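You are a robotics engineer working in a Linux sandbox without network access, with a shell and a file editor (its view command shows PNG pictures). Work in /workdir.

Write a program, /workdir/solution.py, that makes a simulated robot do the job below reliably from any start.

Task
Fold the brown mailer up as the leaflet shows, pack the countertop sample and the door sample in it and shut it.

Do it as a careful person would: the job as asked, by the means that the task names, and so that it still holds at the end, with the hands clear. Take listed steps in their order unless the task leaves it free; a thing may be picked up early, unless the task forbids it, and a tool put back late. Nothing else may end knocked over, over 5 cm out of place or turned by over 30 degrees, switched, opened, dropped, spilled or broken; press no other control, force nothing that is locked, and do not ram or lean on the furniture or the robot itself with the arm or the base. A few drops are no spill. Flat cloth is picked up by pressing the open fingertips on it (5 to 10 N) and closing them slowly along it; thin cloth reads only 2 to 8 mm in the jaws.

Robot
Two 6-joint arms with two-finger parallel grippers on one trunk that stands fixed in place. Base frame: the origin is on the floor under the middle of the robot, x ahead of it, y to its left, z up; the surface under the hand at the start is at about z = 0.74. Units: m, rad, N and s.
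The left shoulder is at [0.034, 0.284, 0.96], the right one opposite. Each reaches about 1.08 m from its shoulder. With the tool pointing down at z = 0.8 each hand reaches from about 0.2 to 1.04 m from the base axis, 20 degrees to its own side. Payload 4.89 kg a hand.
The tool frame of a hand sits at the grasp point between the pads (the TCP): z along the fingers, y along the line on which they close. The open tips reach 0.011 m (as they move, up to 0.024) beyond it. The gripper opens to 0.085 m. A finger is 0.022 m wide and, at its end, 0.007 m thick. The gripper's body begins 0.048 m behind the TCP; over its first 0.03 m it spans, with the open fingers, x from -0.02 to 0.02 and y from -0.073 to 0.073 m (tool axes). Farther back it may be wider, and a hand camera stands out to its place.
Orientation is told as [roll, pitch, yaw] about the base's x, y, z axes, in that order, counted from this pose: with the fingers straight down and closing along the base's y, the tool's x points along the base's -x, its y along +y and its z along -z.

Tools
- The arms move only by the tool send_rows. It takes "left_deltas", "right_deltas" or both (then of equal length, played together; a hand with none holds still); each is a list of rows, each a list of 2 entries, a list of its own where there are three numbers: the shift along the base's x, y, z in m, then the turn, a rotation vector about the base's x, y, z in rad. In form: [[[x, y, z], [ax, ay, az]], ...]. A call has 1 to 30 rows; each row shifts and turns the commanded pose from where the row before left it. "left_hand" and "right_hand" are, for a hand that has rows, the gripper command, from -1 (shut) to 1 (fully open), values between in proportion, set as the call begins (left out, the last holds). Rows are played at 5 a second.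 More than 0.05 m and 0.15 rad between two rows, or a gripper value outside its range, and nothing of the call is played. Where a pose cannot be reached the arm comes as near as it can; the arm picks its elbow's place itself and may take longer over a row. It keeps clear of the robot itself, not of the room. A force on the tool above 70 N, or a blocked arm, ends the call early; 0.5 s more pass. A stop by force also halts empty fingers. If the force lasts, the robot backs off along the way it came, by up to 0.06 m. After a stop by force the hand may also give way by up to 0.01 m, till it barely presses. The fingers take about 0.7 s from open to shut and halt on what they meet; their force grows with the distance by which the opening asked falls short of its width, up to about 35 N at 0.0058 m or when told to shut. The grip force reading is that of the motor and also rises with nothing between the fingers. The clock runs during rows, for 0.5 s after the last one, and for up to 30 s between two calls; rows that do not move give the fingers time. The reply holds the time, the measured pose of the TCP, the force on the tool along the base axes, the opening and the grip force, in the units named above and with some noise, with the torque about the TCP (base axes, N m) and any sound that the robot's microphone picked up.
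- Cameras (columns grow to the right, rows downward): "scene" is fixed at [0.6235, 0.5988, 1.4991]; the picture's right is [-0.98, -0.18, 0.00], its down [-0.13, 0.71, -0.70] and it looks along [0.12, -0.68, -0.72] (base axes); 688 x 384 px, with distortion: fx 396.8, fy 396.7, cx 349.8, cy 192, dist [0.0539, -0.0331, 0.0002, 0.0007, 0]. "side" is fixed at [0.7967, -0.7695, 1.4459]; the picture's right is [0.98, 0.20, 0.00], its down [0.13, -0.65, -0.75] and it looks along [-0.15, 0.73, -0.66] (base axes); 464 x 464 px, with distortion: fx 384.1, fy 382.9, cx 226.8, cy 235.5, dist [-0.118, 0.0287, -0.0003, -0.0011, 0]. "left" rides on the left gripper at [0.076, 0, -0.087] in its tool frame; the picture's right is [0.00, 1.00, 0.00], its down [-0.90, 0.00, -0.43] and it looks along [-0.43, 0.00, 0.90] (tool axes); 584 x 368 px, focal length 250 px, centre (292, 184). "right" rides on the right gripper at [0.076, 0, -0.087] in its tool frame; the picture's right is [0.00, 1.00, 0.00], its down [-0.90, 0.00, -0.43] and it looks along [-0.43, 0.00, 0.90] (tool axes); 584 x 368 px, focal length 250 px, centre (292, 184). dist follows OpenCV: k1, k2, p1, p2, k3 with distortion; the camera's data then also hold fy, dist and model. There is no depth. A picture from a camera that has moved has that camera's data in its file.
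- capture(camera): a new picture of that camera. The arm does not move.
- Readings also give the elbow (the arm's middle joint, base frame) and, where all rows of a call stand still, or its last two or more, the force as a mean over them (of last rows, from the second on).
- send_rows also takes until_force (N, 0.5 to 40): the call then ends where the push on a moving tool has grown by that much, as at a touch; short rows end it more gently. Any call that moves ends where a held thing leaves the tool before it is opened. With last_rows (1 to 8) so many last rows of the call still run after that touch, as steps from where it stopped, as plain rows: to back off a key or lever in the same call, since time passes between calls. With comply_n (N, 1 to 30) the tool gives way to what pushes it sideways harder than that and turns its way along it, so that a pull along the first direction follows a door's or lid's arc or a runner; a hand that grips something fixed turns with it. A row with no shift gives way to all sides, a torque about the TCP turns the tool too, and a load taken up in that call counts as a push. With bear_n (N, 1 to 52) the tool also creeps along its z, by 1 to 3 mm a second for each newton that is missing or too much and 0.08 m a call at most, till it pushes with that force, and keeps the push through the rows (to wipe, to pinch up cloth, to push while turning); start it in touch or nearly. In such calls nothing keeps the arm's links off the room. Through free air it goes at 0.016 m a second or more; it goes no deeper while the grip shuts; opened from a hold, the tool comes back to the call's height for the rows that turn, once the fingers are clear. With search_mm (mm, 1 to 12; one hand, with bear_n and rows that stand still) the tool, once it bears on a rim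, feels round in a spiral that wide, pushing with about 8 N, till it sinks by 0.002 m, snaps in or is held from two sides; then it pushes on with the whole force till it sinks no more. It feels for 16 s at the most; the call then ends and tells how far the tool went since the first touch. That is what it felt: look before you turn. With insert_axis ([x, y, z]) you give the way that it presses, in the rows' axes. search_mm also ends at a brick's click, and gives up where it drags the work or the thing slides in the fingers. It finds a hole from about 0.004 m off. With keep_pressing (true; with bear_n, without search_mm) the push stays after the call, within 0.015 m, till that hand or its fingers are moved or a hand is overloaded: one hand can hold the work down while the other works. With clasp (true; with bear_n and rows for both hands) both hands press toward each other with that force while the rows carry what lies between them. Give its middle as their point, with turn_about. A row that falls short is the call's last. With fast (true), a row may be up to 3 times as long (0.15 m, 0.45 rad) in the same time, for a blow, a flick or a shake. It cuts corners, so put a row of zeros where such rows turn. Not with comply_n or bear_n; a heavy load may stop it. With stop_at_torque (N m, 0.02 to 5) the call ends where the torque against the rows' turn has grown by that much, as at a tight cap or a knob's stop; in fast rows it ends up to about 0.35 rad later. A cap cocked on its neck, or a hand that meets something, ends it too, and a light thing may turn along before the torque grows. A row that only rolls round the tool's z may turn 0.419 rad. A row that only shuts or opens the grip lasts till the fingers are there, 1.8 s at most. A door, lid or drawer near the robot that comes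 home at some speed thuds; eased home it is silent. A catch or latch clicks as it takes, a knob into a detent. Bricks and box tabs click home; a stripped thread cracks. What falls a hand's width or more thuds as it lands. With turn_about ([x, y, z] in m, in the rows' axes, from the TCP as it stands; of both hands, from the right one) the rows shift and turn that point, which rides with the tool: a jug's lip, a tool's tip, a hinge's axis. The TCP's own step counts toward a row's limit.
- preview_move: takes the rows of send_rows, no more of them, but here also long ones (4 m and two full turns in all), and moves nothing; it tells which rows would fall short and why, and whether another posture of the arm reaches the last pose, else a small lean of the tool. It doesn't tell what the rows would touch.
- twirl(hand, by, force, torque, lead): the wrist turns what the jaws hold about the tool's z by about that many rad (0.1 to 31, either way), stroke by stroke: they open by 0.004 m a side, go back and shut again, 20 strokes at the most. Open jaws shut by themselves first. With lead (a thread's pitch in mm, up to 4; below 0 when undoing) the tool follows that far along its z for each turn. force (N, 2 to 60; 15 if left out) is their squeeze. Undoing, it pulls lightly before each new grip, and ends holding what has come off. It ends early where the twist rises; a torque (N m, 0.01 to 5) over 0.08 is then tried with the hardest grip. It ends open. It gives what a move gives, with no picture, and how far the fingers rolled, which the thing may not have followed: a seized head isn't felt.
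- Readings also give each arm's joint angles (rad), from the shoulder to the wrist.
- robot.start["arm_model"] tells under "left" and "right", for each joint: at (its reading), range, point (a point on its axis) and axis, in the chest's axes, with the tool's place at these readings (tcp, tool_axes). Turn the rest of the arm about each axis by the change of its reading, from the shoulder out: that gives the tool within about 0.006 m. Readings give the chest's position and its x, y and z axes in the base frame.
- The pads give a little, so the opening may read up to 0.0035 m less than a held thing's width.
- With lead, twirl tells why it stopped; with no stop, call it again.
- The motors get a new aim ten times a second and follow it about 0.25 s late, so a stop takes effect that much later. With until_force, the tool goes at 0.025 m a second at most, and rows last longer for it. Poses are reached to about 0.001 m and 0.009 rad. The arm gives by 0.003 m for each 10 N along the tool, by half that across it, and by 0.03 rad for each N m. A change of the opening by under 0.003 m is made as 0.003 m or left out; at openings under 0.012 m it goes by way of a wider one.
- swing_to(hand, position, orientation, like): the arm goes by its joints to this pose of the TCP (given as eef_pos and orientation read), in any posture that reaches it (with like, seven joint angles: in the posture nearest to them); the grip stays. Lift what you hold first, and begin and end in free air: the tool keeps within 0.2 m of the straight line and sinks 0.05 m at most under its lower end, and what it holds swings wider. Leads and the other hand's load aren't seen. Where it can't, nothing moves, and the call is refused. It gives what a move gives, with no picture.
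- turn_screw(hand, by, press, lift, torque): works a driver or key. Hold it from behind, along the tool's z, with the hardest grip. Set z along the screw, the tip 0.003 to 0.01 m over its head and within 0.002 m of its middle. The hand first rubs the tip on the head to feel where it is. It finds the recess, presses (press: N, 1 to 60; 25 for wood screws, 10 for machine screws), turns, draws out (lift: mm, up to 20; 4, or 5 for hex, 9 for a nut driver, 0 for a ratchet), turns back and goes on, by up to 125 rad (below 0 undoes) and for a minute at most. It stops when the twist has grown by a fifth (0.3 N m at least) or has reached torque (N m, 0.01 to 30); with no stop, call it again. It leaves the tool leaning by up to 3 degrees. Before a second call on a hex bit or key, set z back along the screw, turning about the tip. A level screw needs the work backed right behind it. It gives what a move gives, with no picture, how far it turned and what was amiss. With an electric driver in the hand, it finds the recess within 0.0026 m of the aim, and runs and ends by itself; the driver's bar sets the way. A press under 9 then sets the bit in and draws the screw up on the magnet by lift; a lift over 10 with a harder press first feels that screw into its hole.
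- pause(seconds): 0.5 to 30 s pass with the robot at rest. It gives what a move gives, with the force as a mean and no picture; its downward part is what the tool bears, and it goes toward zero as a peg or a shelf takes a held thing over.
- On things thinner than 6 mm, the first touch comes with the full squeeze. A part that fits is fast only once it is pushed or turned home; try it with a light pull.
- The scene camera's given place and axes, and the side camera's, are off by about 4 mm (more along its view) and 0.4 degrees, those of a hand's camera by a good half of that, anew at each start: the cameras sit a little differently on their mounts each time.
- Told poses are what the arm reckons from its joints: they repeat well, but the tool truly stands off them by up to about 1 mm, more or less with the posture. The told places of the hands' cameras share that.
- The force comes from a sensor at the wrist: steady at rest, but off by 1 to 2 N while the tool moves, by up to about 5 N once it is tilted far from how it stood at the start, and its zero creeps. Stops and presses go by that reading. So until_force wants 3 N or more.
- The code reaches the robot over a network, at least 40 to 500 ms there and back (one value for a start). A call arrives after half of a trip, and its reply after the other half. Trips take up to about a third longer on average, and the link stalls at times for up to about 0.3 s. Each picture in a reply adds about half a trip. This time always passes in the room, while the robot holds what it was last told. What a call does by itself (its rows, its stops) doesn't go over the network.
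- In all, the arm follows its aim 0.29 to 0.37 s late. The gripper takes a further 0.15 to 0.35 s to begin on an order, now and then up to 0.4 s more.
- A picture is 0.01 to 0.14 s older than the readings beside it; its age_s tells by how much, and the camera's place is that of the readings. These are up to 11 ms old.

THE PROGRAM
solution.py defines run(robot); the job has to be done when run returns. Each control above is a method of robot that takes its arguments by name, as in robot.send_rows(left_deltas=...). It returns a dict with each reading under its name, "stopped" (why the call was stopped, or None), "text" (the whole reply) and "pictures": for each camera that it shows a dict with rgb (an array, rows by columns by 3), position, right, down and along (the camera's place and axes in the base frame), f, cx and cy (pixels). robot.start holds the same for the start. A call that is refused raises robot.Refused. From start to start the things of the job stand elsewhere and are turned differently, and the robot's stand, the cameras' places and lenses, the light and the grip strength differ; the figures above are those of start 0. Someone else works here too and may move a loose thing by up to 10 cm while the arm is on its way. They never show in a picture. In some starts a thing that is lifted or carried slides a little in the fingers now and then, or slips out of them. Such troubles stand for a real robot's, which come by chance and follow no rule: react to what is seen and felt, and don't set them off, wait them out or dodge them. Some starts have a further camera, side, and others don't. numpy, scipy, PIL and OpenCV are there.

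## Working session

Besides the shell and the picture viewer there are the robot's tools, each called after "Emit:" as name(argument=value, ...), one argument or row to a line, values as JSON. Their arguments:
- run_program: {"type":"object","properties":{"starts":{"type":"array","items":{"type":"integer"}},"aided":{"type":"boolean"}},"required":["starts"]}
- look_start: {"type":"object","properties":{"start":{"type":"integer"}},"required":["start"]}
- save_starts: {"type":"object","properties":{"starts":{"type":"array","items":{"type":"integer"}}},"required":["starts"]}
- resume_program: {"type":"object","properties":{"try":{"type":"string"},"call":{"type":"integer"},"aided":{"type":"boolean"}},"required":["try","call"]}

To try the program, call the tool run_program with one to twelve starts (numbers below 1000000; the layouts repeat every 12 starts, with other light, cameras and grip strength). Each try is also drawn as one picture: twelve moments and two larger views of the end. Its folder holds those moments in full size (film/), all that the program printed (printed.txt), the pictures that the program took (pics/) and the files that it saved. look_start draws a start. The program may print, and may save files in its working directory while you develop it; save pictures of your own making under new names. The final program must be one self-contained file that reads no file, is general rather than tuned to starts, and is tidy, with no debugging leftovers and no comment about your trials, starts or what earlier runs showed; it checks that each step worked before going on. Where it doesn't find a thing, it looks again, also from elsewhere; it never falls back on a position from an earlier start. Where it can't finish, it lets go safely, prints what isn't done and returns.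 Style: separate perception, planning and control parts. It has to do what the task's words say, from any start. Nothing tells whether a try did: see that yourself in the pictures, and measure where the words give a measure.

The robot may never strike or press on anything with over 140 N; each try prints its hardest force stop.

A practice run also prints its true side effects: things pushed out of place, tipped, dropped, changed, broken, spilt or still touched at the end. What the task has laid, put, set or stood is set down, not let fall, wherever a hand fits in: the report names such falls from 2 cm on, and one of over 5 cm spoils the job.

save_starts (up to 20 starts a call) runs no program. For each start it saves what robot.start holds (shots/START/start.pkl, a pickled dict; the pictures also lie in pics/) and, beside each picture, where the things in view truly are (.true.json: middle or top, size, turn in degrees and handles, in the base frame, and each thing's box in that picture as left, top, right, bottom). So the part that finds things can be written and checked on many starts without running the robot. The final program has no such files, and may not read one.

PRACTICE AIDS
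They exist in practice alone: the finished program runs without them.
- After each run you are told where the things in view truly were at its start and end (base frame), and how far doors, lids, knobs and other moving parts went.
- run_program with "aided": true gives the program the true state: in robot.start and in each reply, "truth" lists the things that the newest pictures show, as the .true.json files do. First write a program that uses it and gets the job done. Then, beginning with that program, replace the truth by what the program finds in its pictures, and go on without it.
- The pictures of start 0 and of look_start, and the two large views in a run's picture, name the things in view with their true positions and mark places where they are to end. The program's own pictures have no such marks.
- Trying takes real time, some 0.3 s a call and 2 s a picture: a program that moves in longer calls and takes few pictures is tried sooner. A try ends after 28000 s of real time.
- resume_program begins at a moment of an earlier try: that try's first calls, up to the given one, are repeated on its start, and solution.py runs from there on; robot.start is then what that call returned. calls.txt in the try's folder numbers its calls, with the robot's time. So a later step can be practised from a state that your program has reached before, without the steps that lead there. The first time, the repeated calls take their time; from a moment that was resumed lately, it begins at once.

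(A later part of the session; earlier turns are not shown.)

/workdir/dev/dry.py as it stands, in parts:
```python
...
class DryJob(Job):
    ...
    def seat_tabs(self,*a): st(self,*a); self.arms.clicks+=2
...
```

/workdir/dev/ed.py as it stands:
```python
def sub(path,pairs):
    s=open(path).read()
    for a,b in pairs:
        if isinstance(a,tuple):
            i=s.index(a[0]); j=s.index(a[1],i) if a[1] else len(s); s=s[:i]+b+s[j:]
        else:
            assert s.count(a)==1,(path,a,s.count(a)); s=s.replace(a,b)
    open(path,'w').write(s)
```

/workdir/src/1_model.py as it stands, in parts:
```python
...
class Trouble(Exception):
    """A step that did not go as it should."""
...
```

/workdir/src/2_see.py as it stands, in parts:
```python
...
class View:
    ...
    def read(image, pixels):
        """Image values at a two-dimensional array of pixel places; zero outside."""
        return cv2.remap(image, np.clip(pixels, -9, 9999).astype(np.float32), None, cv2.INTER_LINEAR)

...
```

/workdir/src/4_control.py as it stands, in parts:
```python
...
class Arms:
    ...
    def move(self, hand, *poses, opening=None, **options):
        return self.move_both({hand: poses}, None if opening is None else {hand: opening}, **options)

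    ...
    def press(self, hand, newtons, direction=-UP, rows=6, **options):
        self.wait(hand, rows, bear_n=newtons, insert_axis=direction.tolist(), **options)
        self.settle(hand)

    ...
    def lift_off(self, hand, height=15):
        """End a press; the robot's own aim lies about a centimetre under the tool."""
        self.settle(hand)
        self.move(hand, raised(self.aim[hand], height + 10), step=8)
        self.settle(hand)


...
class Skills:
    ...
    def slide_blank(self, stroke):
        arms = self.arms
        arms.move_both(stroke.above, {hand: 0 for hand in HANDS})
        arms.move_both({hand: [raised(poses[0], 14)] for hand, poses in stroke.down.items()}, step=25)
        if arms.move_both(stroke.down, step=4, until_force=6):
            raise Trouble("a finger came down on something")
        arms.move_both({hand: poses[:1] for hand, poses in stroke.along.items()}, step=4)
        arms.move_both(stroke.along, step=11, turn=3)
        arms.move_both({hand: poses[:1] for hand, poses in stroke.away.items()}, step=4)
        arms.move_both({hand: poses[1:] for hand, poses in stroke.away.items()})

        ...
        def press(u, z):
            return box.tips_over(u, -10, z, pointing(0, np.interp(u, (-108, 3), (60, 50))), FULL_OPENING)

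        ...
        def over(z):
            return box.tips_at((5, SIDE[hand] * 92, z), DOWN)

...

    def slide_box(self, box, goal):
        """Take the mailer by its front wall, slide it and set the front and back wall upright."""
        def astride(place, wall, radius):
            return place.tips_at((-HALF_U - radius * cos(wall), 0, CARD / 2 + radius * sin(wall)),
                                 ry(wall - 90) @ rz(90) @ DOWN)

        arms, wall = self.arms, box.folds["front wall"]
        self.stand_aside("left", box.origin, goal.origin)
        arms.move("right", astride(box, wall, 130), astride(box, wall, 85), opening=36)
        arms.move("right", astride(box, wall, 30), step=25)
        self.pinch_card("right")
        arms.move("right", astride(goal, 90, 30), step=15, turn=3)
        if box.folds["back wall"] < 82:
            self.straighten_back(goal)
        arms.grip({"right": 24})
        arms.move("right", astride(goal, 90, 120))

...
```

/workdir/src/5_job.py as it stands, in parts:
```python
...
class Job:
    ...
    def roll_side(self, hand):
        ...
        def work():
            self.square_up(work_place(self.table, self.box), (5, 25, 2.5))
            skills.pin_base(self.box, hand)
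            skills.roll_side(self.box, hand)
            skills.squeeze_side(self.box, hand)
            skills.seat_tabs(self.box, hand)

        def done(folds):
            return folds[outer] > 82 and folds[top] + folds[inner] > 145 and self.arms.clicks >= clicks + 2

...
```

Emit:
resume_program(
  try="041_start59",
  call=238,
  aided=true,
)

```text
start 59: the program crashed; ended at 575 s after 90 calls; force stops 0; side effects: none; picture: runs/047_start59/film.png
truly, at the start (base frame, m): brown mailer middle [0.634, 0.04, 0.741], turned -104.0 degrees; countertop sample middle [0.724, -0.299, 0.749], turned -53.0 degrees; brown mailer inside top [0.637, 0.04, 0.743], turned -104.0 degrees; door sample middle [0.805, -0.187, 0.749], turned 177.0 degrees; filter bowl middle [0.69, -0.6, 0.846], turned -90.0 degrees; brown mailer left inner wall middle [0.683, 0.237, 0.741], turned to 0.0 degrees (shut 90.0, open 0.0); teal insert cup middle [0.682, 0.41, 0.773], turned -84.0 degrees; white insert cup middle [0.595, 0.41, 0.773], turned -92.0 degrees; brown mailer left wall top middle [0.674, 0.202, 0.741], turned to 0.0 degrees (shut 90.0, open 0.0); brown mailer left outer wall middle [0.666, 0.168, 0.741], turned to 0.0 degrees (shut 90.0, open 0.0); brown mailer left front ear middle [0.574, 0.182, 0.741], turned to -0.0 degrees (shut 90.0, open 0.0); teal insert cup middle [0.769, 0.41, 0.773], turned -96.0 degrees; brown mailer left back ear middle [0.753, 0.137, 0.741], turned to 0.0 degrees (shut 90.0, open 0.0); walnut rest bar middle [0.725, 0.49, 0.757], turned 0.0 degrees; new seal middle [0.765, -0.725, 0.766], turned 180.0 degrees; white insert cup middle [0.856, 0.41, 0.773], turned -88.0 degrees
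truly, at the end (base frame, m): brown mailer middle [0.55, -0.021, 0.741], turned -90.0 degrees; countertop sample middle [0.722, -0.299, 0.749], turned 0.0 degrees; brown mailer inside top [0.554, -0.021, 0.743], turned -90.0 degrees; door sample middle [0.861, -0.279, 0.749], turned 179.0 degrees; brown mailer left lid wing middle [0.623, 0.09, 0.867], turned to 1.1 degrees (shut 90.0, open 0.0); brown mailer right lid wing middle [0.623, -0.133, 0.867], turned to 0.0 degrees (shut 90.0, open 0.0); brown mailer tuck flap middle [0.631, -0.022, 0.954], turned to 0.9 degrees (shut 90.0, open 0.0); brown mailer left inner wall middle [0.55, 0.088, 0.81], turned to 67.7 degrees (shut 90.0, open 0.0); brown mailer left wall top middle [0.55, 0.118, 0.796], turned to 40.0 degrees (shut 90.0, open 0.0); brown mailer left front ear middle [0.513, 0.075, 0.775], turned to 87.2 degrees (shut 90.0, open 0.0); brown mailer right front ear middle [0.512, -0.118, 0.775], turned to 85.2 degrees (shut 90.0, open 0.0); brown mailer lid middle [0.623, -0.022, 0.866], turned to 0.1 degrees (shut 90.0, open 0.0); brown mailer left outer wall middle [0.55, 0.097, 0.767], turned to 51.1 degrees (shut 90.0, open 0.0); brown mailer left back ear middle [0.587, 0.075, 0.775], turned to 86.3 degrees (shut 90.0, open 0.0); brown mailer right back ear middle [0.587, -0.118, 0.775], turned to 85.8 degrees (shut 90.0, open 0.0); brown mailer front wall middle [0.485, -0.021, 0.774], turned to 85.1 degrees (shut 90.0, open 0.0)
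truly, parts that move: brown mailer left inner wall turns from 90 (shut) to 0 (open) degrees: 0 at the start, 0 to 113.4 on the way, 67.7 at the end; brown mailer left wall top turns from 90 (shut) to 0 (open) degrees: 0 at the start, 0 to 68.6 on the way, 40 at the end; brown mailer left outer wall turns from 90 (shut) to 0 (open) degrees: 0 at the start, 0 to 90.1 on the way, 51.1 at the end; brown mailer left front ear turns from 90 (shut) to 0 (open) degrees: -0 at the start, -0 to 89.8 on the way, 87.2 at the end; brown mailer left back ear turns from 90 (shut) to 0 (open) degrees: 0 at the start, 0 to 90.7 on the way, 86.3 at the end; brown mailer left lid wing turns from 90 (shut) to 0 (open) degrees: 1.3 at the start, 1.1 to 1.3 on the way, 1.1 at the end; brown mailer lid turns from 90 (shut) to 0 (open) degrees: 0.2 at the start, 0.1 to 0.2 on the way, 0.1 at the end; brown mailer back wall turns from 90 (shut) to 0 (open) degrees: 83.1 at the start, 82.3 to 84.8 on the way, 84.3 at the end
Traceback (most recent call last):
  File "solution.py", line 2183, in run
    J.roll_side('left'); J.roll_side('right')
    ~~~~~~~~~~~^^^^^^^^
  File "solution.py", line 1991, in roll_side
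    self.step(f"roll the {hand} side wall in", work,
    ~~~~~~~~~^^^^^^^^^^^^^^^^^^^^^^^^^^^^^^^^^^^^^^^
  File "solution.py", line 1789, in step
    raise Trouble(f"could not {what}")
<run_path>.Trouble: could not roll the left side wall in
```

```bash
cd /workdir; cut -c1-170 runs/047_start59/log.txt | grep -v "pin_base: r \[-\?[0-9] -3[0-9] [26]" | head -80
```

```text
185 416s None: l [13 94 118] F[0 0 0] o0 r [-64 -120 255] F[1 0 2] o85 | Fw=85 Bw=83 LBe=86 LFe=90 Low=51 Lwt=42 Liw=64 RBe=86
186 417s look: l [-65 124 255] F[-2 -2 1] o85 r [-65 -124 254] F[0 0 1] o85 | RFe=86
   LOOK 1.0s [548.  -29.3] 0.1 Fw=85 Bw=85 LBe=85 LFe=88 Low=50 Lwt=43 Liw=63 RBe=85 RFe=83
   err [ 1.  -0.3] 0.1 
189 421s pin_base: l [-15 205 133] F[-2 -3 2] o0 r [-24 -70 164] F[0 0 0] o34 |
195 430s roll_side: l [-3 180 134] F[-3 -4 3] o46 |
196 433s roll_side: l [-3 130 75] F[-2 -3 4] o46 | Low=65
197 436s roll_side: l [-4 85 65] F[0 0 0] o47 | LBe=89 Low=85 Lwt=49 Liw=75
198 438s unpin_base: r [-2 -34 36] F[-1 0 -1] o34 | brown@[546 -31 741 -90 0] STOP stopped in row 4 (right hand): the held thing left the tool;
199 439s unpin_base: r [1 -33 52] F[-1 0 0] o34 |
200 442s unpin_base: r [-23 -142 171] F[-1 0 1] o34 |
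201 443s roll_side: l [-4 82 55] F[0 1 1] o46 | Liw=85
202 444s squeeze_side: l [0 79 47] F[0 0 0] o46 | Low=87 Lwt=54 Liw=88
203 446s squeeze_side: l [0 82 46] F[-1 -1 1] o36 | Lwt=57 Liw=93
204 448s squeeze_side: l [0 88 45] F[-1 -1 0] o24 | Low=89 Lwt=61 Liw=102 brown@[547 -29 741 -90 0]
205 450s squeeze_side: l [-1 91 43] F[-1 0 0] o14 | Lwt=65 Liw=110 brown@[547 -31 741 -90 0]
206 452s squeeze_side: l [0 93 41] F[-5 1 23] o9 | Lwt=68
207 455s squeeze_side: l [0 93 41] F[-6 1 30] o9 |
208 458s squeeze_side: l [0 93 42] F[0 0 0] o85 | LBe=86 Low=60 Lwt=42 Liw=66 brown@[548 -25 741 -90 0]
209 459s squeeze_side: l [0 94 129] F[0 0 0] o85 | Low=51 brown@[547 -27 741 -90 0]
210 461s seat_tabs: l [5 91 134] F[-1 0 0] o0 |
211 462s seat_tabs: l [5 91 100] F[-1 0 0] o0 | Liw=70
212 464s seat_tabs: l [5 90 95] F[0 0 2] o0 | Lwt=44 Liw=74 STOP stopped in row 5 (left hand): the force on the tool changed
213 467s seat_tabs: l [5 89 93] F[-7 -4 24] o0 | LBe=90 Lwt=40 Liw=78
214 468s seat_tabs: l [5 92 117] F[0 0 0] o0 | LBe=86 Liw=66
215 471s look: l [-64 124 255] F[-2 -2 1] o85 r [-65 -123 254] F[1 0 1] o85 |
   LOOK 1.0s [548.3 -27.2] -0.3 Fw=84 Bw=86 LBe=88 LFe=87 Low=50 Lwt=43 Liw=63 RBe=85 RFe=83
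   err [ 0.3 -0.2] -0.3 
218 475s pin_base: l [-15 206 133] F[-2 -2 1] o0 r [-24 -70 164] F[-1 0 0] o34 |
224 484s roll_side: l [-3 180 134] F[-3 -4 3] o46 |
225 487s roll_side: l [-3 130 74] F[-4 -4 2] o46 | Low=65
226 490s roll_side: l [-3 86 65] F[-1 1 1] o46 | LBe=89 Low=84 Lwt=48 Liw=76
227 492s unpin_base: r [-1 -34 36] F[0 0 0] o34 | STOP stopped in row 4 (right hand): the held thing left the tool;
228 493s unpin_base: r [1 -33 51] F[0 0 0] o34 |
229 496s unpin_base: r [-24 -143 171] F[0 0 1] o34 |
230 497s roll_side: l [-2 83 55] F[-1 -1 1] o46 | Liw=86
231 498s squeeze_side: l [1 79 46] F[-1 0 1] o46 | Low=86 Lwt=54 Liw=89
232 500s squeeze_side: l [1 82 45] F[0 0 -1] o36 | Lwt=57 Liw=94
233 502s squeeze_side: l [1 89 45] F[-1 0 0] o23 | Low=89 Lwt=61 Liw=102
234 504s squeeze_side: l [1 92 43] F[0 -1 0] o16 | Lwt=64 Liw=108
235 506s squeeze_side: l [1 93 42] F[-5 -2 25] o9 | Lwt=66 Liw=113 brown@[548 -30 742 -90 1]
236 508s squeeze_side: l [1 92 42] F[-7 1 30] o9 |
237 511s squeeze_side: l [2 93 41] F[0 0 0] o85 | LBe=86 Low=61 Lwt=41 Liw=68 brown@[548 -22 741 -90 0]
238 512s squeeze_side: l [1 94 129] F[-1 0 0] o85 | Low=51 brown@[548 -24 741 -90 0]
239 514s seat_tabs: l [5 92 135] F[-1 0 0] o0 |
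240 515s seat_tabs: l [5 92 101] F[-1 -1 1] o0 | Liw=70
241 517s seat_tabs: l [5 91 95] F[0 0 2] o0 | Lwt=44 Liw=74 STOP stopped in row 5 (left hand): the force on the tool changed
242 520s seat_tabs: l [5 90 93] F[-6 -3 25] o0 | LBe=91 Lwt=40 Liw=79
243 522s seat_tabs: l [4 92 117] F[-1 0 0] o0 | LBe=86 LFe=86 Liw=68
244 524s look: l [-65 123 255] F[-2 -2 1] o85 r [-65 -124 255] F[1 0 2] o85 |
   LOOK 1.4s [549.1 -24.2] -0.3 Fw=84 Bw=86 LBe=88 LFe=90 Low=50 Lwt=44 Liw=63 RBe=84 RFe=84
   err [ 1.1 -0.2] -0.3 LFe=90(86) Liw=63(68)
247 528s pin_base: l [-15 206 133] F[-2 -3 1] o0 r [-24 -70 165] F[-1 -1 0] o34 |
252 536s roll_side: l [-4 180 134] F[-3 -4 2] o46 |
253 539s roll_side: l [-3 131 74] F[-3 -3 3] o46 | Low=65
254 543s roll_side: l [-3 86 64] F[-2 0 0] o46 | LBe=88 LFe=89 Low=84 Lwt=48 Liw=77
255 544s unpin_base: r [-2 -34 36] F[0 -1 0] o34 | brown@[547 -26 741 -91 0] STOP stopped in row 4 (right hand): the held thing left the tool;
256 546s unpin_base: r [1 -33 51] F[0 -1 0] o34 |
257 548s unpin_base: r [-24 -143 172] F[0 0 0] o34 |
258 549s roll_side: l [-3 83 54] F[0 0 0] o46 | Liw=87
259 550s squeeze_side: l [-1 79 46] F[0 0 0] o46 | Low=87 Lwt=53 Liw=90
260 552s squeeze_side: l [0 82 45] F[0 0 -1] o36 | Lwt=56 Liw=95 brown@[549 -25 741 -90 0]
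261 553s squeeze_side: l [0 88 44] F[-1 -1 0] o24 | Low=89 Lwt=61 Liw=103
262 555s squeeze_side: l [0 92 42] F[-1 -1 0] o17 | Lwt=64 Liw=107 brown@[549 -23 741 -90 0]
263 556s squeeze_side: l [0 92 41] F[-6 1 24] o9 | Lwt=66 Liw=113 brown@[549 -27 742 -90 0]
264 559s squeeze_side: l [1 92 41] F[-6 1 30] o9 |
265 562s squeeze_side: l [1 92 41] F[-1 0 0] o85 | LBe=86 Low=60 Lwt=41 Liw=68 brown@[550 -20 741 -90 0]
266 563s squeeze_side: l [0 94 128] F[0 0 0] o85 | Low=51
267 565s seat_tabs: l [5 92 134] F[-1 0 0] o0 |
268 566s seat_tabs: l [5 92 100] F[-1 0 0] o0 | Liw=70
269 568s seat_tabs: l [5 92 95] F[0 0 2] o0 | Lwt=44 Liw=74 STOP stopped in row 5 (left hand): the force on the tool changed
270 571s seat_tabs: l [5 90 93] F[-3 -3 24] o0 | LBe=91 Lwt=40 Liw=79
271 572s seat_tabs: l [4 92 117] F[-1 0 0] o0 | LBe=86 Liw=68
272 574s look: l [-66 123 255] F[-2 -2 2] o85 r [-65 -125 256] F[1 0 2] o85 |
   LOOK 1.2s [550.3 -21.4] -0.3 Fw=85 Bw=86 LBe=88 LFe=85 Low=50 Lwt=45 Liw=62 RBe=85 RFe=84
   err [ 0.3 -0.4] -0.3 Lwt=45(40) Liw=62(68)
```

```bash
cd /workdir; cat > /tmp/e.py <<'E'
exec(open('/workdir/dev/ed.py').read())
sub('/workdir/src/4_control.py',[
(('        arms = self.arms\n        arms.move(hand, over(110), opening=0)','    def slide_box'),'''        self.arms.move(hand, over(110), opening=0)
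        self.arms.move(hand, over(72), step=10)
        self.arms.press(hand, 25, rows=10)
        self.arms.lift_off(hand, 25)

'''),])
sub('/workdir/src/5_job.py',[
('''            skills.seat_tabs(self.box, hand)
''','''            skills.seat_tabs(self.box, hand)
            if self.arms.clicks < clicks + 2:
                raise Trouble("the tabs did not click")
''')])
E
python3 /tmp/e.py; python3 dev/dry.py 036_start3 | tail -5 | cut -c1-200; ./mk
```

```text
put_in            14s arms  168 lgrip-w2    own   98 body  179 table   45 ik 0.000 dq 0.07 el 115  r:Rwt=5#211 r:Riw=4#211 r:coun=12#211 r:door=0#210
tuck_flap         23s arms   47 grip-grip   own   77 body   90 table   32 ik 0.000 dq 0.25 el 136  l:Bw=0#242 l:door=18#242
Stopped: could not shut the lid.
Not done: shut the lid.
calls 277 robot time 542 cpu 9
```

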